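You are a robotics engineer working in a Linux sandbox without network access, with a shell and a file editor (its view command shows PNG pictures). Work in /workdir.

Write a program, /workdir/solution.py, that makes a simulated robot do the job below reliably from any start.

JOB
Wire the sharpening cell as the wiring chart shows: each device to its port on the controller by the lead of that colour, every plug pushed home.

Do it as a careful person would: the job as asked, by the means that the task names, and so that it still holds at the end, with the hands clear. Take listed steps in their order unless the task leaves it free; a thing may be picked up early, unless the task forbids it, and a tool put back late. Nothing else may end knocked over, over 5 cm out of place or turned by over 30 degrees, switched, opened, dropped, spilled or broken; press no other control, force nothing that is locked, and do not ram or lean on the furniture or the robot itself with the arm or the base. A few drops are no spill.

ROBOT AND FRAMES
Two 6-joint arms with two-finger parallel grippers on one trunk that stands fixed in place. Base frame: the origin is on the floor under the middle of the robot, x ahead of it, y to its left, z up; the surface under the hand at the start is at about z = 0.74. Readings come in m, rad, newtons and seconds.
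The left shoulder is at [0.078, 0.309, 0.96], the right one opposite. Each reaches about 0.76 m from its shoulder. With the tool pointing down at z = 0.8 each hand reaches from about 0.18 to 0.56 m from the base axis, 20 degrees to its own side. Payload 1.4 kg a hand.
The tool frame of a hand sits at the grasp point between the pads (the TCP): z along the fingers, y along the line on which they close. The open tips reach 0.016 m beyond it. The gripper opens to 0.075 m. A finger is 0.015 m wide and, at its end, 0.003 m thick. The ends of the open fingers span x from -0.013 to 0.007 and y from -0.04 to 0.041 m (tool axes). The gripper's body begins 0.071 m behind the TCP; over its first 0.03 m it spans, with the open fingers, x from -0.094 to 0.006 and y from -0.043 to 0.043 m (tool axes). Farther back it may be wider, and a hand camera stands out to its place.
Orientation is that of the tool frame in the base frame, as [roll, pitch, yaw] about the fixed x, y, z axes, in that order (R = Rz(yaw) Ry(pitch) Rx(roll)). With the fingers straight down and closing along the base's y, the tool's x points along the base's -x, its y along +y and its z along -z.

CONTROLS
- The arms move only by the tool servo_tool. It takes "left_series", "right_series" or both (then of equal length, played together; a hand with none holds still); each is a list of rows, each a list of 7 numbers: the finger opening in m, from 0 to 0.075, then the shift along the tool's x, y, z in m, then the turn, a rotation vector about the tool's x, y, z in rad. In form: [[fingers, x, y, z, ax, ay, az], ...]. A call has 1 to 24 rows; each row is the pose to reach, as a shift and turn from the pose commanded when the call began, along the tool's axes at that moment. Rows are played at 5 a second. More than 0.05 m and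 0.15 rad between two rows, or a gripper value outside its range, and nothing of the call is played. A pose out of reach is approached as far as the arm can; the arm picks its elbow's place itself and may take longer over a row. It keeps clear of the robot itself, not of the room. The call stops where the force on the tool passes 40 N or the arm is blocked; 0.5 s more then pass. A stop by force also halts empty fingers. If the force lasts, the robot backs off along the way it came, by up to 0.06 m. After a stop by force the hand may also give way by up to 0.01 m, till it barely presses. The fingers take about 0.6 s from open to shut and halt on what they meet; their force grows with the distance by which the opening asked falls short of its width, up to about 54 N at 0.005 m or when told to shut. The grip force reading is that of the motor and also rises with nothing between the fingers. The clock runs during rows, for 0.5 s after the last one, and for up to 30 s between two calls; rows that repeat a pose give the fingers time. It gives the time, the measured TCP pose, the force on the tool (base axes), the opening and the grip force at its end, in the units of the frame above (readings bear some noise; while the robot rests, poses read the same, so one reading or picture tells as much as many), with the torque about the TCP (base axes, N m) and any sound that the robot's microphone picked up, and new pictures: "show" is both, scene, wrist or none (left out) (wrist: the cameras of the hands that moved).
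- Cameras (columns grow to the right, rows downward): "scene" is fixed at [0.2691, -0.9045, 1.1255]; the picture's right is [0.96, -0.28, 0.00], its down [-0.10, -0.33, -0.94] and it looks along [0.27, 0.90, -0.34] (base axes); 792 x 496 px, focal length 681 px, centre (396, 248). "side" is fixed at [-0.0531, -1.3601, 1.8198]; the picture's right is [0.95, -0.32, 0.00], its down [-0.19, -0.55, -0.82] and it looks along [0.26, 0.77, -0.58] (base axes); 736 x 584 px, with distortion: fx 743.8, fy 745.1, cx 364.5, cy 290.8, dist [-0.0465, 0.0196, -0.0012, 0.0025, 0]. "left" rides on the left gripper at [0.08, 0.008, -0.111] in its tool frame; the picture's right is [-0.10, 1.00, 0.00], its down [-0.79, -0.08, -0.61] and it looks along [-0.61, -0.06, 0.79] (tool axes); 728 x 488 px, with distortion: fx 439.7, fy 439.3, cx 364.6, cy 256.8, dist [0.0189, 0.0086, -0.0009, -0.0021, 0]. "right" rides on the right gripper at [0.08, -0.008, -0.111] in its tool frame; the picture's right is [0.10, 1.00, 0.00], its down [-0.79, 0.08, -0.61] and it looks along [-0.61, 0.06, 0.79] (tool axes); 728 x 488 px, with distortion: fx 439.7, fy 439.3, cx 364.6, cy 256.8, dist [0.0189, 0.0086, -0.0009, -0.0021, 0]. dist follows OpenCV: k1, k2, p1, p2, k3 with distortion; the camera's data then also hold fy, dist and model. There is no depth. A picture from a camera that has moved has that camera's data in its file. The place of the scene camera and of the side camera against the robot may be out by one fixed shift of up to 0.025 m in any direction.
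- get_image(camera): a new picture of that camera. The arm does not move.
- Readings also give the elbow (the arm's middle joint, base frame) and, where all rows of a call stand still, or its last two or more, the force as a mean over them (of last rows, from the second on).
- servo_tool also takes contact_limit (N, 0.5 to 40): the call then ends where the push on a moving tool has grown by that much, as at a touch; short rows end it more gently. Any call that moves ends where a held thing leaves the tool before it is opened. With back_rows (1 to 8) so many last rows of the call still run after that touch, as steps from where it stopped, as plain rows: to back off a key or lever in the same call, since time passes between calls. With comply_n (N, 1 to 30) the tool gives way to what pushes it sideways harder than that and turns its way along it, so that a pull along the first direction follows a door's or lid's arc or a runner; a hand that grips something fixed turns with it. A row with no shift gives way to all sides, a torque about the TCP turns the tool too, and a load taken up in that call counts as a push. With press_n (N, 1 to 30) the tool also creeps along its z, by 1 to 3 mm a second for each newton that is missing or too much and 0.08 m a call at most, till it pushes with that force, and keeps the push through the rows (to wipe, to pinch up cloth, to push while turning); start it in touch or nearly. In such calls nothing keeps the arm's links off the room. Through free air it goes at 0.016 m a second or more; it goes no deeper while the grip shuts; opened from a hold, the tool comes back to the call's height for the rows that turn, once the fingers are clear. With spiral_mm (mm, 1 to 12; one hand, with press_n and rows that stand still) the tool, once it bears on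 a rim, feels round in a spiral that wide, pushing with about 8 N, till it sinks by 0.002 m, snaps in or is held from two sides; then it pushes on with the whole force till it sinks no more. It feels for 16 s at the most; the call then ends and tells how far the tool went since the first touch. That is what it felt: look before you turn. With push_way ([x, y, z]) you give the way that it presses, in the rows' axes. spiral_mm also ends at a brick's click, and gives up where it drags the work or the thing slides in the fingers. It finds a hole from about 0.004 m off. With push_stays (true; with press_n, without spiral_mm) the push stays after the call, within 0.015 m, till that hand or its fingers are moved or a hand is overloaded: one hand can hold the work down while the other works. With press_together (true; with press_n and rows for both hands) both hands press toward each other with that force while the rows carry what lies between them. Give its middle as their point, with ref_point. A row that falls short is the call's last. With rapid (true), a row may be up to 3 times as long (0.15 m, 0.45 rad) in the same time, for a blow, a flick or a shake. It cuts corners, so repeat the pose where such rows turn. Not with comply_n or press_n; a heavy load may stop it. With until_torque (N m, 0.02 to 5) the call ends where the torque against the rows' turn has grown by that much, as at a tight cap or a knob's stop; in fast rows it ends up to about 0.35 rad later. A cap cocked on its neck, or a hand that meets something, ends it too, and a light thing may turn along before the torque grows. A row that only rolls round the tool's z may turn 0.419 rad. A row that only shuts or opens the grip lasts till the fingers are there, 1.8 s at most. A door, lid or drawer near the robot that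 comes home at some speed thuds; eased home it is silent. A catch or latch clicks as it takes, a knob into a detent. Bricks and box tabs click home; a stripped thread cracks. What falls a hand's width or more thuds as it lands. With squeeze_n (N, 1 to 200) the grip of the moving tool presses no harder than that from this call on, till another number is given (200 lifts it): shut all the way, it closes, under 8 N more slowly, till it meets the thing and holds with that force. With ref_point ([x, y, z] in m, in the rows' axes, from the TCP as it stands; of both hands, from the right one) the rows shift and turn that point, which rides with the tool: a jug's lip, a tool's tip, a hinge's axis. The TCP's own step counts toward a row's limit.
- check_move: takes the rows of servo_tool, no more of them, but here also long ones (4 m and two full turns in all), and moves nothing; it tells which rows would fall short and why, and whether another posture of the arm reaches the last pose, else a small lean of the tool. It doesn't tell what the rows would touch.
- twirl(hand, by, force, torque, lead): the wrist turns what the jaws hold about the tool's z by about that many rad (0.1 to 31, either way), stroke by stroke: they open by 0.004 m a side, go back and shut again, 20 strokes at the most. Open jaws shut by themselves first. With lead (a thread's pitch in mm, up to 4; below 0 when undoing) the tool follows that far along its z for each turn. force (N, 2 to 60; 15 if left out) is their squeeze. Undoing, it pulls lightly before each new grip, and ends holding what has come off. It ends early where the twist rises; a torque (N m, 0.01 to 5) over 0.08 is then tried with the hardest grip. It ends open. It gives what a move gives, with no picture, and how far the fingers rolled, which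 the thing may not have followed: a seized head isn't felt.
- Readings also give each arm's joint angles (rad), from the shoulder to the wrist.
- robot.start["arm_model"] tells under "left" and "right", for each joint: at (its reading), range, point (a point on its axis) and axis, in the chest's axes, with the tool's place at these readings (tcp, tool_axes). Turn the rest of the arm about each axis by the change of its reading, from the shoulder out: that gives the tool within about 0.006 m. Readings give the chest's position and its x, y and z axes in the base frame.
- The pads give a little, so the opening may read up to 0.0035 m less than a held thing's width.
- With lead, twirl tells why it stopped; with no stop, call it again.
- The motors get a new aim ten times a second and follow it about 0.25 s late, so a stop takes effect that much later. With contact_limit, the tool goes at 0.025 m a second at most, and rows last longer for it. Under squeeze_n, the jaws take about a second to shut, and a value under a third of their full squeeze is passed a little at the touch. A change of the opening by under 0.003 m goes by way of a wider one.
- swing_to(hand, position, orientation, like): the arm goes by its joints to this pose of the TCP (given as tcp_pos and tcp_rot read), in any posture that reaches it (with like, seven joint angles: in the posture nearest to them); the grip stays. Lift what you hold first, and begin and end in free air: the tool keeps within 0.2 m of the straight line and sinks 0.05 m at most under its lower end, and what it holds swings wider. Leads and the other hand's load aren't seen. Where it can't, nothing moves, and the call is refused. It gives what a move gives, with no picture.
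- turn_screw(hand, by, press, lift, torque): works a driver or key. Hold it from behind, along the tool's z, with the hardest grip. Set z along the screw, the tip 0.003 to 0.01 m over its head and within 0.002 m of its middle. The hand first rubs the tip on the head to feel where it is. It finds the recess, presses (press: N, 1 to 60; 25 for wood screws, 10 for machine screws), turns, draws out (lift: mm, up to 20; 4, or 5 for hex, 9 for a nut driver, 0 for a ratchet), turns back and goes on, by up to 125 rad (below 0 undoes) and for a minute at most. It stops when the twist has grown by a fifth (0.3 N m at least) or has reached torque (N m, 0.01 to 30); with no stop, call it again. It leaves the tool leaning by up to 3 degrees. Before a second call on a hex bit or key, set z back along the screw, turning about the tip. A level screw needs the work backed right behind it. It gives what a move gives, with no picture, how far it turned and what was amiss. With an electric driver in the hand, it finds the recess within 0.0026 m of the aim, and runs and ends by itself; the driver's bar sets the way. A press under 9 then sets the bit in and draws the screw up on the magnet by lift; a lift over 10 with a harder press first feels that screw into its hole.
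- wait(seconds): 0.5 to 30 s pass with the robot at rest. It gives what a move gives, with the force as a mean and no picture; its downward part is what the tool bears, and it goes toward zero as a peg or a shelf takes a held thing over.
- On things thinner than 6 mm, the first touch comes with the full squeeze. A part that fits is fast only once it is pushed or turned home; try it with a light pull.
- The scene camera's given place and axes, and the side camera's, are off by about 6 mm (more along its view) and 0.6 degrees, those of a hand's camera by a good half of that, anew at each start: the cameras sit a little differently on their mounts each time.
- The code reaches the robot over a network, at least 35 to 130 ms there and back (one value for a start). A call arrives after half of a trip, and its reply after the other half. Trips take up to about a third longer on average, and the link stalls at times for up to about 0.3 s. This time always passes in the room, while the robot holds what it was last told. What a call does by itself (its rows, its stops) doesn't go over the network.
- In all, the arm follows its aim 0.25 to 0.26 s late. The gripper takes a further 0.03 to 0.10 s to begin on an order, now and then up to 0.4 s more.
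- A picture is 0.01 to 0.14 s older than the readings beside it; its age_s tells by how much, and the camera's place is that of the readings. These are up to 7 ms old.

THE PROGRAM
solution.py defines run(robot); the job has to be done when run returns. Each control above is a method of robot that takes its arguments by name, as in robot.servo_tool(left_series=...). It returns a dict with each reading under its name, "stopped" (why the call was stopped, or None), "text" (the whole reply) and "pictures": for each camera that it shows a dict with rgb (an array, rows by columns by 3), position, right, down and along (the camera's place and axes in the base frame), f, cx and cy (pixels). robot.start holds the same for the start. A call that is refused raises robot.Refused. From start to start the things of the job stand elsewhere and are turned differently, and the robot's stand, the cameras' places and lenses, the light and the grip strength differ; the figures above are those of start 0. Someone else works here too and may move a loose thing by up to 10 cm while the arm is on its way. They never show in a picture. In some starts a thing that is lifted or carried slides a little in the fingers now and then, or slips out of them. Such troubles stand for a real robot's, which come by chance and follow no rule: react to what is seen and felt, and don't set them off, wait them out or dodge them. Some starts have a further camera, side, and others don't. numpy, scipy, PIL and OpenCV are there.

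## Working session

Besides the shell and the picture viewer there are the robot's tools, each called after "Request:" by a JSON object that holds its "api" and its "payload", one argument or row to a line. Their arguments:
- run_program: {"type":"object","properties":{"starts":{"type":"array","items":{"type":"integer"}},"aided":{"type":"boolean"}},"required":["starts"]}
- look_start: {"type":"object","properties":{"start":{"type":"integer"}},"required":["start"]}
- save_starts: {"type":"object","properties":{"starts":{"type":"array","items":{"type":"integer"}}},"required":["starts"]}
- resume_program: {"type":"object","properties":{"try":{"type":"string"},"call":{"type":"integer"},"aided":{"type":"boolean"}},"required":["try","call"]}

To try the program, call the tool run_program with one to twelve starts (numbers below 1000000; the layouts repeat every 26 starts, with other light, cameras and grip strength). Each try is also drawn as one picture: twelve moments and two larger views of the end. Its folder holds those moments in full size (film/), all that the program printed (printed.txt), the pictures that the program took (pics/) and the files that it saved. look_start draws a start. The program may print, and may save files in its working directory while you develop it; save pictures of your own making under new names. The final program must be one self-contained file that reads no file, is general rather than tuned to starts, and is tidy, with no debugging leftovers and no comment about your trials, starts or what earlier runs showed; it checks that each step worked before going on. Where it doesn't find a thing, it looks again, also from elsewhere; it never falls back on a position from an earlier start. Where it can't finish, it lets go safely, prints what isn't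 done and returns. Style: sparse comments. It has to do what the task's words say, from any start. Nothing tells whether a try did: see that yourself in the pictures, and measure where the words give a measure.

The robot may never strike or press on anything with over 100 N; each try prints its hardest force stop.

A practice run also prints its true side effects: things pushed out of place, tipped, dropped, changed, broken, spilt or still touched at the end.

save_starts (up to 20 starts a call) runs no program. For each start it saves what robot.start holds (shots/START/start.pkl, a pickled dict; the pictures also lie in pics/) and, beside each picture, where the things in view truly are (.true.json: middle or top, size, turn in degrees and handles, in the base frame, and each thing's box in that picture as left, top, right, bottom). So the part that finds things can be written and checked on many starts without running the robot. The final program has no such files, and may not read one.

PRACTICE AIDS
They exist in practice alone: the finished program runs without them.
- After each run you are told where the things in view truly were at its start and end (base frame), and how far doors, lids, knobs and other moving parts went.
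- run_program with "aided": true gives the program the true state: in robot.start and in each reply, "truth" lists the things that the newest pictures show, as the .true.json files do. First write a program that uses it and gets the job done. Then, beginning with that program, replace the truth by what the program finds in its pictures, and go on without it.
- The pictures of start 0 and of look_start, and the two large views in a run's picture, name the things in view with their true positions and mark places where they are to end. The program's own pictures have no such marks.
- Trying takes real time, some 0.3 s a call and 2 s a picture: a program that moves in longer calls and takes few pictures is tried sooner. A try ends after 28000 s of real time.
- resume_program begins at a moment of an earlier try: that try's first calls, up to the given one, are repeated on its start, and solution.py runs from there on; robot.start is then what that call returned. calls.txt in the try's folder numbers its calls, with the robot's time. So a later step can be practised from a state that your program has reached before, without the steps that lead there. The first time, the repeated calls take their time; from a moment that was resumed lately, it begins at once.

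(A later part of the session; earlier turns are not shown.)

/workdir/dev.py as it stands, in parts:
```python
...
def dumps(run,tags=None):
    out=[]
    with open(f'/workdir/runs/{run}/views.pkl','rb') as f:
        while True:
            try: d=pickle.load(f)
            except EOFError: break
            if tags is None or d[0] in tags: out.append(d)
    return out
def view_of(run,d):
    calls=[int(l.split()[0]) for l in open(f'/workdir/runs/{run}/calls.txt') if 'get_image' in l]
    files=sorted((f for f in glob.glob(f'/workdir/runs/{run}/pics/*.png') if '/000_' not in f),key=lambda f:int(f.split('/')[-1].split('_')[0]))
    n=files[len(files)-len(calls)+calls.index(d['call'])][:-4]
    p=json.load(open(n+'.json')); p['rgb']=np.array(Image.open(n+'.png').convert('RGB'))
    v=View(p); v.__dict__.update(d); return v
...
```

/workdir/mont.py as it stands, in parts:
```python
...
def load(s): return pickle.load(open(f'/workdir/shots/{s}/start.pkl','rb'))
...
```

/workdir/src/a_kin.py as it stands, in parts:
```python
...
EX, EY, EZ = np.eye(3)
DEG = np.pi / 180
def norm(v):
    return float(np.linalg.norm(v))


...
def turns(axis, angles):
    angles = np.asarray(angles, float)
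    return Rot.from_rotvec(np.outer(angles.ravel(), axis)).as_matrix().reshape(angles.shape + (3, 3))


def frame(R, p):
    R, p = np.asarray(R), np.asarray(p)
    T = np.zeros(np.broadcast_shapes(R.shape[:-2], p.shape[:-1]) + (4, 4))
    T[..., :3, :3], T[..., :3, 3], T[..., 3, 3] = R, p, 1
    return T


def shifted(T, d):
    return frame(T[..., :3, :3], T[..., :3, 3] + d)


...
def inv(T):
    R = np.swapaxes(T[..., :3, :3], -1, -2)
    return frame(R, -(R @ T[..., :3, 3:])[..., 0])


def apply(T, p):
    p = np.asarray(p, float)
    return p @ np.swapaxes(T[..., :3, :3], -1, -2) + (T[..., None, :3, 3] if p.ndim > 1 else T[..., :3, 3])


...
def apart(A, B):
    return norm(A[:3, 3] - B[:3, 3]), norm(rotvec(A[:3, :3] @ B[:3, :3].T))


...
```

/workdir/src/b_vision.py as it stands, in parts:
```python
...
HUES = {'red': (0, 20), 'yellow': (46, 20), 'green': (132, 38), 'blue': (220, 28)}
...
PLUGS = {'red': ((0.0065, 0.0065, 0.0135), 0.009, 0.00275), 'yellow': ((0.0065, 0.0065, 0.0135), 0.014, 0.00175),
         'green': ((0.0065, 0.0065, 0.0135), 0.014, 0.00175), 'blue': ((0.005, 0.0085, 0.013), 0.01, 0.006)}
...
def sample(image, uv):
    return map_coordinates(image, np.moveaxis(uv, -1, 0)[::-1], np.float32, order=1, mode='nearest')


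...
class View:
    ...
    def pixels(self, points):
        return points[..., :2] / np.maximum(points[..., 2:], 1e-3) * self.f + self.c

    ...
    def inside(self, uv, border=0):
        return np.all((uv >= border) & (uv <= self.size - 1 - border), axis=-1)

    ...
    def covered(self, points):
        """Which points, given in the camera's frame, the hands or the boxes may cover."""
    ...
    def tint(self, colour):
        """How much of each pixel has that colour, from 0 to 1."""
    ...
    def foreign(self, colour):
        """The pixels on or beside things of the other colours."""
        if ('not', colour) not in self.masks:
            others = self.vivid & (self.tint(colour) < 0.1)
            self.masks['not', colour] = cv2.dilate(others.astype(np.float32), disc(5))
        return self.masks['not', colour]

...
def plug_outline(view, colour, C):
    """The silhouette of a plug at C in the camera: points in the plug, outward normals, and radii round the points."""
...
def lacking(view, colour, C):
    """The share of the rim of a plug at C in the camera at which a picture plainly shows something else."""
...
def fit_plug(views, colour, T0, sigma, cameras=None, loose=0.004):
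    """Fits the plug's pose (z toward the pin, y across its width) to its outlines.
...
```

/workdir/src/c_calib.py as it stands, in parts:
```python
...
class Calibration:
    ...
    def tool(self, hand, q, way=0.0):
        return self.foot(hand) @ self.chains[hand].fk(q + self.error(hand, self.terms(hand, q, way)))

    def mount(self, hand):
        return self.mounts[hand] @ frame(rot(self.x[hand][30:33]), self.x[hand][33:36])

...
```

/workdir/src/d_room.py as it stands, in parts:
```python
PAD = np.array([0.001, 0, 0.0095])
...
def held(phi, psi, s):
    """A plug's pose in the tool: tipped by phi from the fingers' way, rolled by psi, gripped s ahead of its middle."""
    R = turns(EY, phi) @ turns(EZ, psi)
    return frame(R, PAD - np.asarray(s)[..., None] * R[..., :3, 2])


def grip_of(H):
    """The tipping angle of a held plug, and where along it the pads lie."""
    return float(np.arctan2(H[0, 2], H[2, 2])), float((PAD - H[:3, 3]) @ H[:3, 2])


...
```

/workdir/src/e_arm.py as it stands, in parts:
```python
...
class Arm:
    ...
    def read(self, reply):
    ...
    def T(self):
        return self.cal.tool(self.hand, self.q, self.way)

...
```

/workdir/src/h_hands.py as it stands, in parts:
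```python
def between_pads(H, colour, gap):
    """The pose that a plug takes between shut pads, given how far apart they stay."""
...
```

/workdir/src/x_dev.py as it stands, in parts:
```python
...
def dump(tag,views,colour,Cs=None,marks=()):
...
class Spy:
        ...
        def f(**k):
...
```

View /workdir/tmp/m.png

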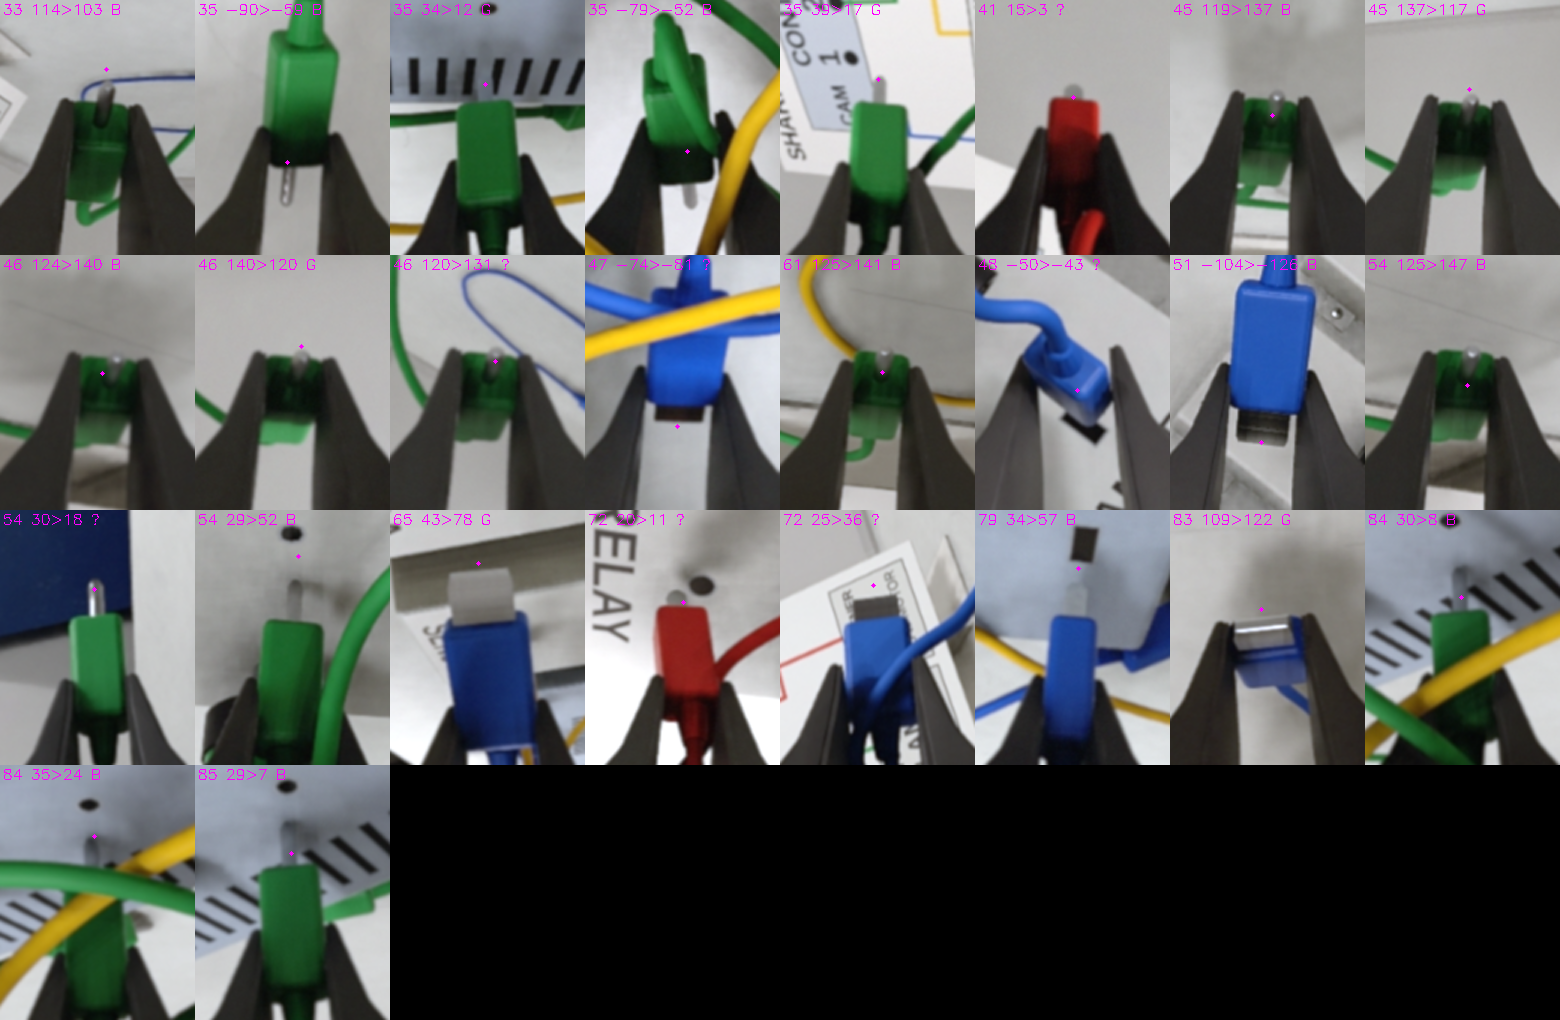

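```bash
cd /workdir && cat > tmp/f6.py <<'E'
from dev import *
import re,sys
from multiprocessing import Pool
def H_of(phi,psi,s,off,y):
    H=held(phi*DEG,psi*DEG,s/1e3); H[:3,3]-=off/1e3*np.cross(EY,H[:3,2]); H[1,3]=y/1e3; return H
def work(path):
    run=path.split('/')[1]; out=[]
    if not glob.glob(f'runs/{run}/pics/*.png'): return out
    L=open(path).read().split('\n')
    D={d[3][0]['call']:d for d in dumps(run,['hand'])}
    ctx=[]
    for i,l in enumerate(L):
        if re.match(r' *\d+ shut ',l): ctx=[(.0015,.06),(.001,.02)]
        if re.match(r' *\d+ squeeze 200',l): ctx=[(.0025,.02)]
        if re.match(r' *\d+ (meet|insert|RETAKE|SETBACK)',l): ctx=[]
        m=re.match(r' *(\d+) in hand (\w+) \[phi (\S+) psi (\S+) s (\S+) off (\S+) y (\S+)\] -> \[phi (\S+) psi (\S+) s (\S+) off (\S+) y (\S+)\] (\S+) (\S+) TRUE \((.*)\) tilt (\S+) yaw (\S+)',l)
        if not m: continue
        depth,tipping=ctx.pop(0) if ctx else (.0006,.005)
        if int(m[1]) not in D or not('slid?' in L[i-1] or 'blurred' in L[i-1]): continue
        d=D[int(m[1])]; colour=d[1]
        try: view=view_of(run,d[3][0]); expected=between_pads(H_of(*[float(m[k]) for k in range(3,8)]),colour,float(m[14]))
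        except Exception as e: continue
        half,pin,_=PLUGS[colour]; centre=apply(view.T@view.fitted,[0,0,pin/2-.005])-np.array([float(x) for x in m[15].split()])/1e3
        ray = expected[:3, 3] - view.mount[:3, 3]
        B = frame(turns(EY, np.arctan2(ray[0], ray[2])), np.zeros(3))
        def fit(slid, tipped, depth, tipping):
            H = frame(turns(EY, tipped), PAD) @ shifted(expected, slid * expected[:3, 2] - PAD)
            H, agree, disagree = fit_plug([view], colour, inv(B) @ H, [0.004, 0.0006, depth, 0.008, tipping, 0.008],[inv(B) @ view.mount])
            H=B@H; P=view.tool@H
            return dict(slid=slid,tipped=tipped,agree=agree,dis=disagree,H=H,lack=lacking(view,colour,inv(view.mount)@H),tilt=np.degrees(np.arccos(-P[2,2])),err=apply(P,[0,0,pin/2-.005])-centre)
        moves = [(slid, 0) for slid in (0, -0.005, 0.005, -0.01, 0.01)] + [(0, k * 0.2) for k in (-3, -2, -1, 1, 2, 3)]
        fits=[fit(0,0,depth,tipping)]+[fit(*mv,.002,max(tipping,.025)) for mv in moves]
        out.append(dict(run=run,call=int(m[1]),colour=colour,true=float(m[16]),expected=expected,fits=fits,lack=lacking(view,colour,inv(view.mount)@expected),tipping=tipping,depth=depth,tilt0=np.degrees(np.arccos(-(view.tool@expected)[2,2]))))
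    return out
if __name__=='__main__':
    with Pool(2) as p: R=sum(p.map(work,sorted(glob.glob('runs/03[3-9]_*/log.txt')+glob.glob('runs/04*/log.txt'))),[])
    pickle.dump(R,open('tmp/slid.pkl','wb')); print(len(R))
E
OMP_NUM_THREADS=1 PYTHONPATH=$PYTHONPATH:. python3 tmp/f6.py; cat > tmp/f7.py <<'E'
from dev import *
R=pickle.load(open('tmp/slid.pkl','rb'))
sc=lambda f:(f['agree']-f['dis'])/(f['agree']+f['dis']+.05)
for r in R:
    F=r['fits']; u=max(F[1:6],key=sc); t=max(F[6:],key=lambda f:sc(f)-.4*abs(f['tipped']))
    d=lambda f:'%.2f a%.2f l%.2f dphi%4.0f d%4.1f te%4.0f'%(sc(f),f['agree'],f['lack'],(grip_of(f['H'])[0]-grip_of(r['expected'])[0])/DEG,apart(f['H'],r['expected'])[0]*1e3,f['tilt']-r['true'])
    if sc(t)-.4*abs(t['tipped'])>sc(u) or abs(r['tilt0']-r['true'])>9 or sc(u)<.5:
        print(r['run'][1:3],r['run'][-2:],'%4d'%r['call'],r['colour'][0],'phi%4.0f'%(grip_of(r['expected'])[0]/DEG),'t%.0f'%(r['tipping']*1e3),'l%.2f te%3.0f'%(r['lack'],r['tilt0']-r['true']),'| %.2f |'%sc(F[0]),d(u),'|',d(t))
E
PYTHONPATH=$PYTHONPATH:. python3 tmp/f7.py
```

```text
163
37 26  373 b phi 111 t5 l0.02 te -1 | -0.05 | 0.44 a0.44 l0.01 dphi  -2 d 9.0 te  -3 | 0.12 a0.19 l0.02 dphi  10 d 1.0 te   9
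37 26  394 b phi 111 t5 l0.05 te -2 | 0.30 | 0.40 a0.40 l0.01 dphi  -2 d 8.0 te  -3 | 0.21 a0.25 l0.01 dphi -13 d 8.1 te -14
37 28  539 b phi  34 t20 l0.01 te -1 | -0.19 | -0.14 a0.22 l0.01 dphi   0 d 4.5 te  -1 | 0.00 a0.16 l0.03 dphi  34 d 3.8 te  -8
37 32  985 b phi  20 t60 l0.30 te  6 | -0.02 | 0.08 a0.34 l0.14 dphi   4 d 5.5 te   6 | 0.10 a0.35 l0.16 dphi  15 d 4.4 te  15
37 33  203 g phi 115 t5 l0.08 te  0 | 0.59 | 0.73 a0.50 l0.06 dphi  -3 d 9.9 te  -3 | 0.82 a0.40 l0.05 dphi -12 d 1.8 te -12
37 35  217 b phi 126 t5 l0.19 te -1 | 0.27 | 0.46 a0.39 l0.02 dphi  -2 d10.1 te  -3 | 0.39 a0.34 l0.01 dphi -13 d 9.7 te -13
37 35  241 b phi  25 t5 l0.01 te -0 | 0.52 | 0.57 a0.50 l0.01 dphi  -0 d 4.2 te  -0 | 0.70 a0.52 l0.01 dphi -12 d 0.8 te  10
37 35  590 g phi -90 t60 l0.16 te  0 | 0.56 | 0.56 a0.63 l0.14 dphi   1 d 1.3 te  -1 | 0.93 a0.67 l0.02 dphi  31 d 5.7 te -29
37 35  620 g phi -60 t5 l0.02 te-12 | 0.42 | 0.50 a0.41 l0.02 dphi  -4 d 4.1 te -10 | 0.61 a0.60 l0.01 dphi -14 d 2.5 te  -7
37 35  639 g phi  35 t5 l0.03 te-15 | 0.49 | 0.62 a0.51 l0.01 dphi  -0 d 2.6 te -16 | 0.78 a0.54 l0.01 dphi -12 d 0.8 te  -5
37 35  848 g phi  40 t20 l0.29 te -5 | 0.59 | 0.61 a0.57 l0.19 dphi  -0 d 1.4 te  -5 | 0.92 a0.61 l0.01 dphi -23 d 4.1 te   1
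37 35  887 g phi  35 t5 l0.01 te -0 | 0.28 | 0.32 a0.40 l0.01 dphi   0 d 1.9 te  -0 | 0.37 a0.40 l0.01 dphi -11 d 0.6 te  10
37 37  532 b phi  25 t20 l0.01 te -0 | 0.04 | 0.11 a0.42 l0.01 dphi   0 d 3.6 te  -0 | 0.10 a0.40 l0.01 dphi -10 d 2.5 te   2
39 39 1487 r phi -75 t60 l0.02 te-14 | 0.47 | 0.55 a0.54 l0.02 dphi -14 d13.8 te  -1 | 0.50 a0.54 l0.04 dphi -21 d 8.0 te   5
39 39 1489 r phi -75 t5 l0.01 te-16 | 0.78 | 0.86 a0.53 l0.01 dphi  -2 d 8.0 te -13 | 0.91 a0.50 l0.01 dphi -12 d 1.7 te  -4
39 40  424 b phi 112 t5 l0.02 te  1 | 0.26 | 0.39 a0.33 l0.15 dphi  -3 d 7.9 te  -2 | 0.43 a0.33 l0.02 dphi   9 d 0.5 te   9
39 41  720 r phi  15 t20 l0.45 te -0 | 0.47 | 0.73 a0.44 l0.02 dphi  -0 d 6.8 te  -0 | 0.90 a0.43 l0.02 dphi -11 d 1.4 te   1
39 41  733 r phi   4 t5 l0.02 te-10 | 0.52 | 0.59 a0.48 l0.02 dphi   0 d 7.5 te -10 | 0.58 a0.50 l0.02 dphi  -8 d 2.2 te  -4
39 42  411 g phi -81 t60 l0.01 te -1 | 0.17 | 0.17 a0.52 l0.01 dphi   2 d 0.9 te  -2 | 0.18 a0.52 l0.01 dphi   9 d 2.1 te  -9
39 43  408 r phi  20 t5 l0.01 te -1 | 0.47 | 0.57 a0.47 l0.01 dphi   0 d 1.6 te  -1 | 0.67 a0.53 l0.01 dphi -11 d 0.8 te  10
39 43  853 y phi -45 t60 l0.70 te -2 | 0.28 | 0.30 a0.35 l0.11 dphi   2 d 4.8 te  -3 | 0.41 a0.35 l0.20 dphi  19 d 3.8 te -21
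39 43  856 y phi -43 t5 l0.23 te  3 | 0.12 | 0.00 a0.30 l0.02 dphi  -2 d 6.1 te   5 | 0.21 a0.37 l0.03 dphi  16 d 3.9 te -10
39 43  857 y phi -43 t5 l0.24 te  3 | 0.15 | 0.07 a0.33 l0.05 dphi  -2 d10.6 te   5 | 0.21 a0.37 l0.03 dphi  15 d 4.2 te -10
39 44  621 b phi  35 t20 l0.01 te  0 | 0.20 | 0.25 a0.41 l0.01 dphi   0 d 3.1 te   0 | 0.29 a0.44 l0.01 dphi  11 d 2.9 te  -2
39 45   58 b phi 121 t5 l0.02 te  1 | 0.11 | 0.26 a0.38 l0.01 dphi  -4 d11.0 te  -2 | 0.44 a0.27 l0.01 dphi -14 d 9.6 te -12
39 45  435 g phi 120 t60 l0.35 te -1 | 0.42 | 0.49 a0.36 l0.24 dphi   2 d 8.7 te   0 | 0.68 a0.31 l0.29 dphi  17 d 2.5 te  16
39 45  438 g phi 137 t5 l1.00 te 15 | 0.49 | 0.65 a0.27 l1.00 dphi  -0 d 9.6 te  15 | 0.89 a0.40 l0.10 dphi -20 d 2.8 te  -4
39 45  508 g phi 115 t60 l0.55 te -2 | 0.45 | 0.49 a0.45 l0.51 dphi   3 d 2.7 te   2 | 0.62 a0.49 l0.51 dphi  -5 d 1.0 te  -7
39 45  510 g phi 118 t5 l0.46 te  2 | 0.15 | 0.35 a0.44 l0.41 dphi   0 d 5.5 te   3 | 0.21 a0.35 l0.61 dphi  -8 d 1.9 te  -6
39 46  225 g phi 141 t5 l0.78 te 15 | 0.33 | 0.70 a0.45 l1.00 dphi   0 d 8.2 te  15 | 0.89 a0.40 l0.04 dphi -21 d 4.2 te  -5
39 46  233 g phi 120 t5 l0.08 te -4 | 0.18 | 0.40 a0.39 l0.06 dphi   1 d 7.2 te  -3 | 0.74 a0.29 l0.06 dphi  12 d 1.9 te   6
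39 56  268 b phi  20 t20 l0.01 te -2 | 0.45 | 0.46 a0.40 l0.01 dphi   1 d 4.3 te  -2 | 0.56 a0.47 l0.01 dphi -10 d 0.8 te   2
40 48  898 b phi -51 t60 l0.42 te  1 | 0.34 | 0.42 a0.58 l0.01 dphi   7 d 4.1 te   3 | 0.39 a0.57 l0.06 dphi   6 d 1.1 te   2
40 49 1011 b phi  30 t60 l0.01 te  7 | 0.31 | 0.42 a0.56 l0.01 dphi  -2 d 4.4 te   5 | 0.35 a0.57 l0.01 dphi -14 d 1.9 te   5
40 51  220 b phi  30 t5 l0.02 te -2 | 0.34 | 0.39 a0.42 l0.02 dphi   0 d 4.0 te  -2 | 0.55 a0.44 l0.02 dphi -23 d 1.3 te   8
40 51  237 b phi-104 t20 l0.01 te -0 | 0.58 | 0.58 a0.72 l0.01 dphi  -0 d 2.3 te  -0 | 0.91 a0.83 l0.01 dphi -22 d 4.6 te  21
40 53  737 b phi -41 t20 l0.04 te -9 | 0.48 | 0.48 a0.21 l0.04 dphi   0 d 0.5 te  -9 | 0.63 a0.27 l0.04 dphi   9 d 1.7 te -18
40 53 1533 g phi  30 t20 l0.01 te -1 | 0.34 | 0.35 a0.51 l0.01 dphi  -0 d 2.4 te  -1 | 0.39 a0.54 l0.01 dphi -12 d 0.8 te   1
40 54  213 g phi 125 t60 l0.58 te -1 | 0.05 | 0.20 a0.24 l0.60 dphi   2 d 5.5 te   1 | 0.64 a0.29 l0.38 dphi  23 d 4.9 te  22
40 54  238 g phi  30 t20 l0.25 te  2 | 0.58 | 0.74 a0.53 l0.01 dphi  -0 d 5.2 te   2 | 0.92 a0.55 l0.01 dphi -11 d 2.9 te  -0
40 54  723 g phi  30 t20 l0.01 te  1 | 0.20 | 0.20 a0.46 l0.25 dphi  -1 d 4.2 te  -0 | 0.47 a0.62 l0.12 dphi -23 d 6.9 te -22
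40 54  732 g phi  30 t5 l0.02 te -1 | 0.58 | 0.58 a0.62 l0.02 dphi  -0 d 0.3 te  -1 | 0.90 a0.71 l0.02 dphi  23 d 1.2 te  22
40 54  836 g phi  53 t5 l0.03 te-22 | -0.13 | 0.06 a0.36 l0.13 dphi   1 d10.2 te -23 | 0.28 a0.48 l0.09 dphi  24 d12.5 te  -5
40 65  402 b phi 116 t5 l0.02 te -0 | 0.43 | 0.44 a0.27 l0.02 dphi  -1 d 2.4 te  -2 | 0.43 a0.37 l0.02 dphi  11 d 4.7 te  11
40 65  542 b phi  40 t60 l0.05 te-42 | 0.75 | 0.79 a0.64 l0.03 dphi   4 d 7.5 te -38 | 0.88 a0.65 l0.01 dphi  27 d 8.9 te -15
40 65  647 b phi  44 t5 l0.03 te-40 | 0.52 | 0.54 a0.59 l0.05 dphi   1 d 2.3 te -41 | 0.94 a0.78 l0.01 dphi  35 d 6.0 te  -8
40 67   55 b phi 123 t5 l0.03 te  1 | -0.07 | -0.07 a0.15 l0.02 dphi  -1 d 8.5 te  -0 | 0.81 a0.22 l0.08 dphi  36 d 2.9 te  37
40 67 1072 g phi  27 t5 l0.01 te -3 | 0.55 | 0.55 a0.65 l0.01 dphi  -0 d 1.2 te  -4 | 0.68 a0.71 l0.01 dphi -11 d 2.3 te   5
40 70  144 g phi -70 t60 l0.55 te  1 | 0.22 | 0.43 a0.47 l0.33 dphi   4 d 3.4 te  -3 | 0.32 a0.42 l0.41 dphi  -2 d 1.5 te   3
40 70  514 b phi  26 t5 l0.01 te -1 | 0.57 | 0.56 a0.42 l0.01 dphi   0 d 3.3 te  -0 | 0.65 a0.47 l0.01 dphi  12 d 1.4 te  11
40 72  350 g phi  40 t5 l0.02 te -1 | 0.29 | 0.37 a0.42 l0.16 dphi   0 d 6.6 te  -0 | 0.52 a0.48 l0.09 dphi  22 d 6.7 te  20
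40 72  360 g phi  40 t5 l0.03 te -1 | 0.51 | 0.50 a0.40 l0.02 dphi  -0 d 1.4 te  -1 | 0.43 a0.41 l0.02 dphi  11 d 1.4 te   9
40 72 1359 r phi  20 t60 l0.36 te -6 | 0.33 | 0.40 a0.56 l0.06 dphi  -0 d 4.9 te  -6 | 0.50 a0.61 l0.03 dphi  -9 d 4.9 te  -3
40 72 1362 r phi  12 t5 l0.29 te-11 | 0.27 | 0.35 a0.54 l0.04 dphi   1 d 7.1 te -10 | 0.38 a0.54 l0.06 dphi  11 d 5.3 te   0
40 72 1853 b phi  25 t20 l0.11 te -2 | 0.42 | 0.54 a0.49 l0.01 dphi  -0 d 2.0 te  -1 | 0.76 a0.46 l0.04 dphi  11 d 2.2 te   1
40 72 1946 b phi  37 t5 l0.04 te -9 | 0.55 | 0.74 a0.61 l0.01 dphi  -0 d 6.3 te  -9 | 0.65 a0.58 l0.04 dphi -11 d 1.5 te   0
40 72 1950 b phi  36 t5 l0.01 te -9 | 0.42 | 0.40 a0.46 l0.01 dphi  -0 d 1.5 te  -9 | 0.40 a0.43 l0.01 dphi  11 d 2.3 te   2
40 72 1957 b phi  36 t5 l0.01 te-11 | 0.38 | 0.42 a0.48 l0.01 dphi  -0 d 1.5 te -11 | 0.35 a0.43 l0.01 dphi  11 d 1.7 te  -2
41 19   56 b phi 122 t5 l0.02 te  1 | 0.25 | 0.30 a0.29 l0.03 dphi  -0 d 8.0 te   1 | 0.70 a0.26 l0.06 dphi  35 d 1.5 te  36
41 19   76 b phi  20 t5 l0.01 te  0 | 0.54 | 0.61 a0.48 l0.01 dphi  -0 d 6.0 te   0 | 0.70 a0.53 l0.01 dphi -12 d 0.6 te  12
41 78  182 g phi  40 t5 l0.01 te -0 | 0.35 | 0.33 a0.58 l0.01 dphi   0 d 2.0 te   0 | 0.40 a0.61 l0.01 dphi -11 d 2.2 te   9
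41 78  190 g phi  40 t5 l0.01 te  0 | 0.24 | 0.28 a0.58 l0.01 dphi   0 d 0.9 te   1 | 0.38 a0.61 l0.01 dphi  11 d 2.2 te  11
41 81  683 g phi 120 t60 l0.53 te  1 | 0.21 | 0.21 a0.35 l0.60 dphi  -0 d 0.9 te   0 | 0.18 a0.35 l0.62 dphi  -6 d 1.3 te  -5
41 81  959 b phi  35 t20 l0.01 te -1 | -0.26 | -0.24 a0.23 l0.01 dphi  -0 d 4.5 te  -0 | -0.31 a0.21 l0.01 dphi  11 d 1.8 te  -1
41 83  210 b phi 110 t60 l0.53 te-18 | 0.37 | 0.48 a0.41 l0.37 dphi  24 d 3.9 te   6 | 0.69 a0.64 l0.26 dphi  12 d 5.2 te  -6
41 84  644 g phi  30 t5 l0.03 te -1 | 0.60 | 0.70 a0.46 l0.03 dphi  -0 d 4.9 te  -1 | 0.91 a0.48 l0.03 dphi -22 d 3.0 te  21
41 84  737 g phi   8 t5 l0.02 te-23 | 0.49 | 0.72 a0.55 l0.02 dphi   2 d 6.4 te -22 | 0.64 a0.52 l0.01 dphi  13 d 4.4 te -12
41 84 1093 g phi  35 t5 l0.08 te -2 | 0.34 | 0.36 a0.34 l0.03 dphi   0 d 6.4 te  -2 | 0.40 a0.35 l0.02 dphi -11 d 5.2 te   8
41 84 1101 g phi  35 t5 l0.14 te -1 | 0.31 | 0.31 a0.39 l0.02 dphi   0 d 4.4 te  -1 | 0.45 a0.45 l0.02 dphi -11 d 5.2 te   9
41 84 1179 g phi  24 t5 l0.33 te-12 | 0.78 | 0.78 a0.55 l0.01 dphi  -0 d 3.8 te -12 | 0.77 a0.54 l0.01 dphi -11 d 3.2 te  -1
41 85  252 g phi  30 t5 l0.02 te -1 | 0.57 | 0.62 a0.46 l0.01 dphi   0 d 3.2 te  -2 | 0.84 a0.67 l0.02 dphi -23 d 2.9 te  21
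41 93   58 b phi 122 t5 l0.02 te -1 | 0.11 | 0.40 a0.31 l0.04 dphi  -3 d 8.6 te  -4 | 0.24 a0.19 l0.02 dphi -13 d 4.8 te -14
```

```bash
cd /workdir && cat > tmp/f8.py <<'E'
from dev import *
R=pickle.load(open('tmp/slid.pkl','rb'))
sc=lambda f:(f['agree']-f['dis'])/(f['agree']+f['dis']+.05)
for r in R:
    F=r['fits']; u=max(F[1:6],key=sc); f0=F[0]
    d=lambda f:'%.2f l%.2f ds%5.1f do%5.1f e%4.1f'%(sc(f),f['lack'],(grip_of(f['H'])[1]-grip_of(r['expected'])[1])*1e3,(r['expected']-f['H'])[:3,3]@np.cross(EY,f['H'][:3,2])*1e3,norm(f['err'])*1e3)
    if (sc(u)>.65 or r['lack']>.1) and apart(u['H'],r['expected'])[0]>.003:
        print(r['run'][1:3],r['run'][-2:],'%4d'%r['call'],r['colour'][0],'phi%4.0f'%(grip_of(r['expected'])[0]/DEG),'t%2.0f'%(r['tipping']*1e3),'l%.2f'%r['lack'],'|',d(f0),'|',d(u), 'BETTER' if norm(u['err'])<norm(f0['err'])-.0015 else 'worse' if norm(u['err'])>norm(f0['err'])+.0015 else '')
E
PYTHONPATH=$PYTHONPATH:. python3 tmp/f8.py
```

```text
37 26  551 b phi -90 t20 l0.01 | 0.94 l0.01 ds  3.9 do  3.7 e 6.7 | 0.95 l0.01 ds  4.6 do  5.0 e 7.2 
37 27  378 r phi  35 t20 l0.01 | 0.84 l0.01 ds  1.7 do -4.9 e 3.9 | 0.94 l0.01 ds  2.4 do -6.2 e 5.3 
37 28  294 g phi -75 t 5 l0.07 | 0.89 l0.02 ds  1.9 do -2.1 e 5.5 | 0.91 l0.07 ds  5.3 do  0.9 e 9.3 worse
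37 29  494 b phi -90 t20 l0.01 | 0.94 l0.01 ds  3.2 do  5.1 e15.6 | 0.94 l0.01 ds  4.0 do  6.4 e16.4 
37 30 1010 g phi  40 t 5 l0.01 | 0.58 l0.01 ds  0.1 do -0.3 e 7.5 | 0.72 l0.01 ds  1.2 do -3.3 e 8.6 
37 32  985 b phi  20 t60 l0.30 | -0.02 l0.11 ds  0.8 do -1.3 e 6.3 | 0.08 l0.14 ds  3.2 do -4.2 e 9.7 worse
37 33  203 g phi 115 t 5 l0.08 | 0.59 l0.08 ds  0.1 do -0.1 e 2.5 | 0.73 l0.06 ds -7.4 do -6.5 e11.3 worse
37 35  217 b phi 126 t 5 l0.19 | 0.27 l0.01 ds  2.7 do -7.2 e 6.4 | 0.46 l0.02 ds -2.3 do -9.8 e10.6 worse
37 35  307 b phi-120 t20 l0.01 | 0.91 l0.01 ds -0.5 do  5.6 e 5.0 | 0.91 l0.01 ds -0.5 do  3.9 e 3.9 
37 35  799 g phi -79 t 5 l0.01 | 0.59 l0.01 ds  0.2 do  0.2 e 9.2 | 0.67 l0.01 ds  3.3 do  5.1 e14.0 worse
37 37  353 b phi 116 t 5 l0.12 | 0.48 l0.01 ds  3.6 do -6.3 e 7.5 | 0.57 l0.01 ds  9.1 do -3.0 e10.5 worse
39 39 1489 r phi -75 t 5 l0.01 | 0.78 l0.01 ds -1.2 do  1.8 e 4.3 | 0.86 l0.01 ds  4.8 do  6.5 e11.2 worse
39 39 1632 r phi -69 t 5 l0.01 | 0.55 l0.02 ds  1.2 do -0.2 e 4.0 | 0.73 l0.03 ds 13.0 do  8.8 e16.8 worse
39 41  132 b phi  40 t60 l0.31 | 0.93 l0.01 ds -4.2 do -1.4 e 5.5 | 0.93 l0.01 ds -4.2 do -1.4 e 5.5 
39 41  720 r phi  15 t20 l0.45 | 0.47 l0.02 ds  1.1 do  1.9 e 7.8 | 0.73 l0.02 ds -3.1 do  6.1 e 2.1 BETTER
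39 42  748 b phi  74 t60 l0.02 | 0.88 l0.01 ds -6.9 do  1.0 e 6.6 | 0.92 l0.02 ds -4.5 do -0.9 e 3.7 BETTER
39 43  853 y phi -45 t60 l0.70 | 0.28 l0.15 ds -0.2 do  4.7 e14.5 | 0.30 l0.11 ds  0.0 do  4.7 e14.7 
39 43  856 y phi -43 t 5 l0.23 | 0.12 l0.03 ds  0.4 do -2.5 e13.4 | 0.00 l0.02 ds  5.6 do -0.9 e18.7 worse
39 43  857 y phi -43 t 5 l0.24 | 0.15 l0.03 ds  0.5 do -2.5 e14.3 | 0.07 l0.05 ds 10.2 do -0.2 e24.1 worse
39 44  975 b phi 110 t60 l0.53 | 0.92 l0.02 ds  4.3 do -3.3 e 8.7 | 0.93 l0.02 ds  8.9 do  0.6 e 6.0 BETTER
39 45  435 g phi 120 t60 l0.35 | 0.42 l0.28 ds  0.5 do  0.0 e10.2 | 0.49 l0.24 ds  8.1 do  3.4 e 6.2 BETTER
39 45  438 g phi 137 t 5 l1.00 | 0.49 l1.00 ds  0.0 do -0.1 e 5.6 | 0.65 l1.00 ds  9.4 do  1.7 e10.2 worse
39 45  510 g phi 118 t 5 l0.46 | 0.15 l0.40 ds  0.2 do -0.1 e 7.6 | 0.35 l0.41 ds  4.7 do  2.7 e 4.9 BETTER
39 45  680 r phi  71 t60 l0.32 | 0.93 l0.01 ds  3.7 do -0.2 e 9.6 | 0.93 l0.01 ds  3.7 do -0.5 e 9.7 
39 46  222 g phi 125 t60 l0.79 | 0.00 l0.79 ds  0.3 do  0.5 e10.0 | 0.59 l0.65 ds 11.3 do  4.8 e 6.7 BETTER
39 46  225 g phi 141 t 5 l0.78 | 0.33 l1.00 ds -0.0 do -0.9 e15.0 | 0.70 l1.00 ds  8.0 do  0.5 e20.6 worse
39 46  543 b phi 100 t 5 l0.03 | 0.56 l0.03 ds -0.1 do  0.0 e 6.5 | 0.72 l0.03 ds -4.9 do -3.6 e 8.9 worse
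39 46 1125 b phi  40 t20 l0.19 | 0.94 l0.01 ds -5.9 do  0.4 e 9.7 | 0.94 l0.01 ds -6.2 do  1.0 e 9.2 
39 47  528 b phi -74 t60 l0.08 | 0.85 l0.01 ds  4.3 do  0.1 e 3.7 | 0.82 l0.01 ds  7.5 do  4.4 e 8.7 worse
39 47  533 b phi -85 t 5 l0.18 | 0.59 l0.01 ds -1.2 do  0.2 e 8.2 | 0.94 l0.01 ds -2.5 do -1.7 e 6.1 BETTER
39 56  175 g phi-165 t20 l0.02 | 0.44 l0.03 ds  0.6 do -1.7 e11.8 | 0.79 l0.03 ds  1.8 do -3.0 e10.0 BETTER
39 61   55 g phi 125 t60 l0.52 | 0.56 l0.47 ds  1.2 do  2.2 e 9.1 | 0.67 l0.38 ds -7.1 do  1.4 e15.1 worse
39 61  533 b phi-135 t20 l0.16 | 0.91 l0.01 ds  7.5 do  1.3 e 6.4 | 0.95 l0.01 ds  9.7 do  1.7 e 4.5 BETTER
40 48  544 b phi 100 t60 l0.49 | 0.93 l0.02 ds -3.8 do  4.1 e 6.2 | 0.94 l0.02 ds -7.6 do  0.4 e 9.0 worse
40 48  564 b phi-105 t20 l0.01 | 0.95 l0.01 ds  2.1 do  4.5 e14.0 | 0.95 l0.01 ds  2.1 do  4.3 e13.8 
40 48  745 r phi -80 t60 l0.31 | 0.85 l0.02 ds -2.3 do  3.0 e10.9 | 0.85 l0.02 ds -2.2 do  3.1 e11.1 
40 48  898 b phi -51 t60 l0.42 | 0.34 l0.01 ds -0.3 do -0.0 e 1.7 | 0.42 l0.01 ds -4.0 do -0.7 e 2.9 
40 49 1030 b phi-105 t20 l0.01 | 0.95 l0.01 ds  3.7 do  6.3 e14.2 | 0.95 l0.01 ds  3.5 do  5.6 e13.8 
40 50 1009 r phi  85 t60 l0.27 | 0.94 l0.01 ds -3.9 do  1.3 e 2.5 | 0.94 l0.01 ds -4.0 do  1.0 e 2.3 
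40 50 1149 b phi-104 t20 l0.01 | 0.87 l0.01 ds  1.9 do  5.6 e 4.4 | 0.87 l0.01 ds  2.0 do  5.8 e 4.6 
40 53 1617 b phi-105 t20 l0.01 | 0.95 l0.01 ds  2.4 do  5.0 e 4.8 | 0.95 l0.01 ds  2.4 do  5.1 e 4.9 
40 53 1752 b phi-106 t20 l0.01 | 0.92 l0.01 ds  0.7 do  5.9 e 5.7 | 0.92 l0.01 ds  0.3 do  4.3 e 4.4 
40 54   56 y phi 130 t60 l0.02 | 0.44 l0.02 ds -0.7 do  0.7 e11.4 | 0.74 l0.02 ds  7.0 do  3.4 e 5.2 BETTER
40 54  213 g phi 125 t60 l0.58 | 0.05 l0.59 ds  0.3 do  1.5 e 8.7 | 0.20 l0.60 ds  4.6 do  3.0 e 6.8 BETTER
40 54  238 g phi  30 t20 l0.25 | 0.58 l0.01 ds -2.6 do  0.8 e 6.3 | 0.74 l0.01 ds -4.0 do  3.2 e 4.5 BETTER
40 54 1362 b phi -91 t20 l0.01 | 0.94 l0.01 ds  3.5 do  4.5 e 5.8 | 0.94 l0.01 ds  3.9 do  5.3 e 6.4 
40 54 1786 b phi -90 t20 l0.01 | 0.93 l0.01 ds  3.6 do  3.7 e 5.9 | 0.94 l0.01 ds  4.0 do  4.5 e 6.4 
40 65  542 b phi  40 t60 l0.05 | 0.75 l0.01 ds -1.4 do -4.0 e 8.8 | 0.79 l0.03 ds -0.3 do -7.5 e 5.3 BETTER
40 67 1069 g phi  30 t60 l0.24 | 0.66 l0.10 ds -4.0 do -2.1 e14.1 | 0.69 l0.10 ds -3.0 do -3.5 e15.7 worse
40 68  713 r phi 124 t 5 l0.04 | 0.56 l0.04 ds  0.2 do -0.6 e12.7 | 0.67 l0.04 ds -5.0 do -1.8 e17.9 worse
40 70  144 g phi -70 t60 l0.55 | 0.22 l0.41 ds  0.3 do -1.1 e 9.3 | 0.43 l0.33 ds  3.3 do  0.8 e12.2 worse
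40 70  156 g phi -67 t 5 l0.13 | 0.45 l0.05 ds -0.4 do  0.0 e12.4 | 0.63 l0.02 ds -8.5 do -4.8 e 3.7 BETTER
40 70  158 g phi -67 t 5 l0.02 | 0.64 l0.02 ds -0.1 do -0.0 e 6.5 | 0.70 l0.02 ds -8.2 do -4.2 e 5.1 
40 70  465 b phi 100 t60 l0.25 | 0.93 l0.01 ds -2.7 do  2.2 e 5.4 | 0.93 l0.01 ds -4.0 do  0.6 e 6.5 
40 70  818 r phi -80 t 5 l0.37 | 0.89 l0.01 ds  1.8 do -2.4 e10.1 | 0.88 l0.01 ds  3.2 do -0.7 e12.5 worse
40 72 1359 r phi  20 t60 l0.36 | 0.33 l0.06 ds -2.5 do -2.4 e15.1 | 0.40 l0.06 ds -4.3 do -0.5 e14.0 
40 72 1362 r phi  12 t 5 l0.29 | 0.27 l0.04 ds  0.6 do  0.3 e17.8 | 0.35 l0.04 ds  5.6 do -3.7 e23.6 worse
40 72 1946 b phi  37 t 5 l0.04 | 0.55 l0.01 ds -0.3 do -0.1 e11.2 | 0.74 l0.01 ds -3.5 do  5.2 e 8.7 BETTER
41 05  604 b phi -79 t60 l0.10 | 0.93 l0.01 ds -4.0 do  1.5 e 4.3 | 0.93 l0.01 ds -1.7 do  4.0 e 7.0 worse
41 19  153 b phi-135 t20 l0.03 | 0.91 l0.01 ds  6.0 do  0.9 e 3.7 | 0.95 l0.01 ds  7.6 do  1.0 e 4.7 
41 82   57 g phi 115 t 5 l0.06 | 0.23 l0.07 ds  0.1 do -0.4 e10.7 | 0.77 l0.53 ds -4.3 do -4.0 e14.2 worse
41 83  210 b phi 110 t60 l0.53 | 0.37 l0.30 ds  0.3 do  3.6 e 3.9 | 0.48 l0.37 ds -2.7 do  2.7 e 2.5 
41 84  249 b phi 118 t 5 l0.06 | 0.60 l0.06 ds  0.1 do -0.4 e 5.3 | 0.66 l0.06 ds -3.9 do -2.3 e 8.0 worse
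41 84  644 g phi  30 t 5 l0.03 | 0.60 l0.03 ds -0.0 do  0.1 e 4.5 | 0.70 l0.03 ds -2.7 do  4.1 e 4.2 
41 84  737 g phi   8 t 5 l0.02 | 0.49 l0.02 ds  0.8 do  0.2 e 4.6 | 0.72 l0.02 ds  5.2 do -3.4 e 7.4 worse
41 84 1101 g phi  35 t 5 l0.14 | 0.31 l0.02 ds -3.9 do -2.0 e 3.3 | 0.31 l0.02 ds -3.8 do -2.1 e 3.3 
41 84 1179 g phi  24 t 5 l0.33 | 0.78 l0.01 ds  3.0 do  2.3 e 3.7 | 0.78 l0.01 ds  2.9 do  2.4 e 3.7 
41 84 1504 g phi  35 t 5 l0.02 | 0.57 l0.02 ds  0.2 do  0.2 e 3.6 | 0.74 l0.02 ds -1.5 do  3.7 e 2.6 
41 85  216 g phi 120 t 5 l0.18 | 0.61 l0.18 ds -0.1 do  0.1 e 5.1 | 0.74 l0.18 ds -5.9 do -2.7 e11.5 worse
41 85  219 g phi 120 t 5 l0.19 | 0.51 l0.12 ds  0.0 do  0.2 e11.4 | 0.57 l0.03 ds  3.7 do  2.0 e 7.6 BETTER
41 93  291 y phi 115 t60 l0.07 | 0.91 l0.01 ds -2.3 do  4.0 e 8.0 | 0.92 l0.01 ds -8.4 do  0.7 e13.0 worse
```

```bash
cd /workdir && cat > tmp/f9.py <<'E'
from dev import *
R=pickle.load(open('tmp/slid.pkl','rb'))
def lack2(view, colour, C, thr):
    points, normals, radii = plug_outline(view, colour, C)
    P = apply(C, points)
    uv = view.pixels(P) + normals * ((radii - 0.0015) * view.f[0] / P[:, 2])[:, None]
    plain = view.inside(uv) & ~view.covered(P) & (sample(view.val, uv) > 0.3) & (sample(view.foreign(colour), uv) < 0.5)
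    hue, span = HUES[colour]
    pale = view.sat * (np.abs((view.hue - hue + 180) % 360 - 180) < span)
    return ((plain & (sample(view.tint(colour), uv) < 0.3)&(sample(pale,uv)<thr)).sum() + 0.5) / (plain.sum() + 0.5)
sc=lambda f:(f['agree']-f['dis'])/(f['agree']+f['dis']+.05)
ims=[]
for r in R:
    if r['lack']>.1:
        d=[d for d in dumps(r['run'],['hand']) if d[3][0]['call']==r['call']][0]; v=view_of(r['run'],d[3][0]); C=inv(v.mount)@r['expected']
        print(r['run'][-2:],r['call'],r['colour'][0],'phi%4.0f t%2.0f sc %.2f'%(grip_of(r['expected'])[0]/DEG,r['tipping']*1e3,sc(r['fits'][0])),'l %.2f'%r['lack'],*['%.2f'%lack2(v,r['colour'],C,t) for t in (.25,.18,.12)],end=' || ')
E
PYTHONPATH=$PYTHONPATH:. python3 tmp/f9.py | sed 's/|| /\n/g' | sort -k3,3 | paste - - 
```

```text
32 985 b phi  20 t60 sc -0.02 l 0.30 0.30 0.25 0.01 	35 217 b phi 126 t 5 sc 0.27 l 0.19 0.19 0.19 0.05 
37 353 b phi 116 t 5 sc 0.48 l 0.12 0.12 0.12 0.02 	41 132 b phi  40 t60 sc 0.93 l 0.31 0.31 0.31 0.31 
44 975 b phi 110 t60 sc 0.92 l 0.53 0.53 0.53 0.49 	46 1125 b phi  40 t20 sc 0.94 l 0.19 0.19 0.19 0.19 
47 533 b phi -85 t 5 sc 0.59 l 0.18 0.18 0.18 0.16 	48 544 b phi 100 t60 sc 0.93 l 0.49 0.49 0.49 0.49 
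48 898 b phi -51 t60 sc 0.34 l 0.42 0.40 0.33 0.30 	61 533 b phi-135 t20 sc 0.91 l 0.16 0.16 0.16 0.16 
70 465 b phi 100 t60 sc 0.93 l 0.25 0.25 0.25 0.25 	72 1853 b phi  25 t20 sc 0.42 l 0.11 0.11 0.08 0.01 
83 210 b phi 110 t60 sc 0.37 l 0.53 0.53 0.51 0.51 	28 291 g phi -75 t60 sc 0.51 l 0.15 0.02 0.02 0.02 
35 590 g phi -90 t60 sc 0.56 l 0.16 0.16 0.16 0.16 	35 830 g phi -80 t60 sc 0.63 l 0.26 0.26 0.26 0.26 
35 848 g phi  40 t20 sc 0.59 l 0.29 0.29 0.29 0.29 	45 435 g phi 120 t60 sc 0.42 l 0.35 0.02 0.02 0.02 
45 438 g phi 137 t 5 sc 0.49 l 1.00 1.00 1.00 1.00 	45 508 g phi 115 t60 sc 0.45 l 0.55 0.17 0.17 0.17 
45 510 g phi 118 t 5 sc 0.15 l 0.46 0.02 0.02 0.02 	46 222 g phi 125 t60 sc 0.00 l 0.79 0.05 0.05 0.05 
46 225 g phi 141 t 5 sc 0.33 l 0.78 0.78 0.78 0.78 	54 213 g phi 125 t60 sc 0.05 l 0.58 0.45 0.33 0.27 
54 238 g phi  30 t20 sc 0.58 l 0.25 0.25 0.25 0.25 	61 55 g phi 125 t60 sc 0.56 l 0.52 0.03 0.03 0.03 
67 1069 g phi  30 t60 sc 0.66 l 0.24 0.24 0.24 0.24 	70 144 g phi -70 t60 sc 0.22 l 0.55 0.47 0.43 0.35 
70 146 g phi -67 t 5 sc 0.54 l 0.14 0.14 0.14 0.14 	70 156 g phi -67 t 5 sc 0.45 l 0.13 0.13 0.13 0.13 
81 683 g phi 120 t60 sc 0.21 l 0.53 0.45 0.45 0.45 	84 1101 g phi  35 t 5 sc 0.31 l 0.14 0.14 0.14 0.14 
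84 1179 g phi  24 t 5 sc 0.78 l 0.33 0.33 0.33 0.33 	85 216 g phi 120 t 5 sc 0.61 l 0.18 0.18 0.14 0.14 
85 219 g phi 120 t 5 sc 0.51 l 0.19 0.19 0.19 0.19 	39 1600 r phi -74 t60 sc 0.48 l 0.17 0.17 0.15 0.11 
41 720 r phi  15 t20 sc 0.47 l 0.45 0.45 0.45 0.45 	45 680 r phi  71 t60 sc 0.93 l 0.32 0.32 0.32 0.32 
48 745 r phi -80 t60 sc 0.85 l 0.31 0.31 0.31 0.31 	50 1009 r phi  85 t60 sc 0.94 l 0.27 0.27 0.27 0.27 
70 818 r phi -80 t 5 sc 0.89 l 0.37 0.37 0.37 0.37 	72 1359 r phi  20 t60 sc 0.33 l 0.36 0.36 0.36 0.36 
72 1362 r phi  12 t 5 sc 0.27 l 0.29 0.29 0.29 0.26 	43 853 y phi -45 t60 sc 0.28 l 0.70 0.63 0.63 0.63 
43 856 y phi -43 t 5 sc 0.12 l 0.23 0.23 0.23 0.23 	43 857 y phi -43 t 5 sc 0.15 l 0.24 0.24 0.24 0.24 
```

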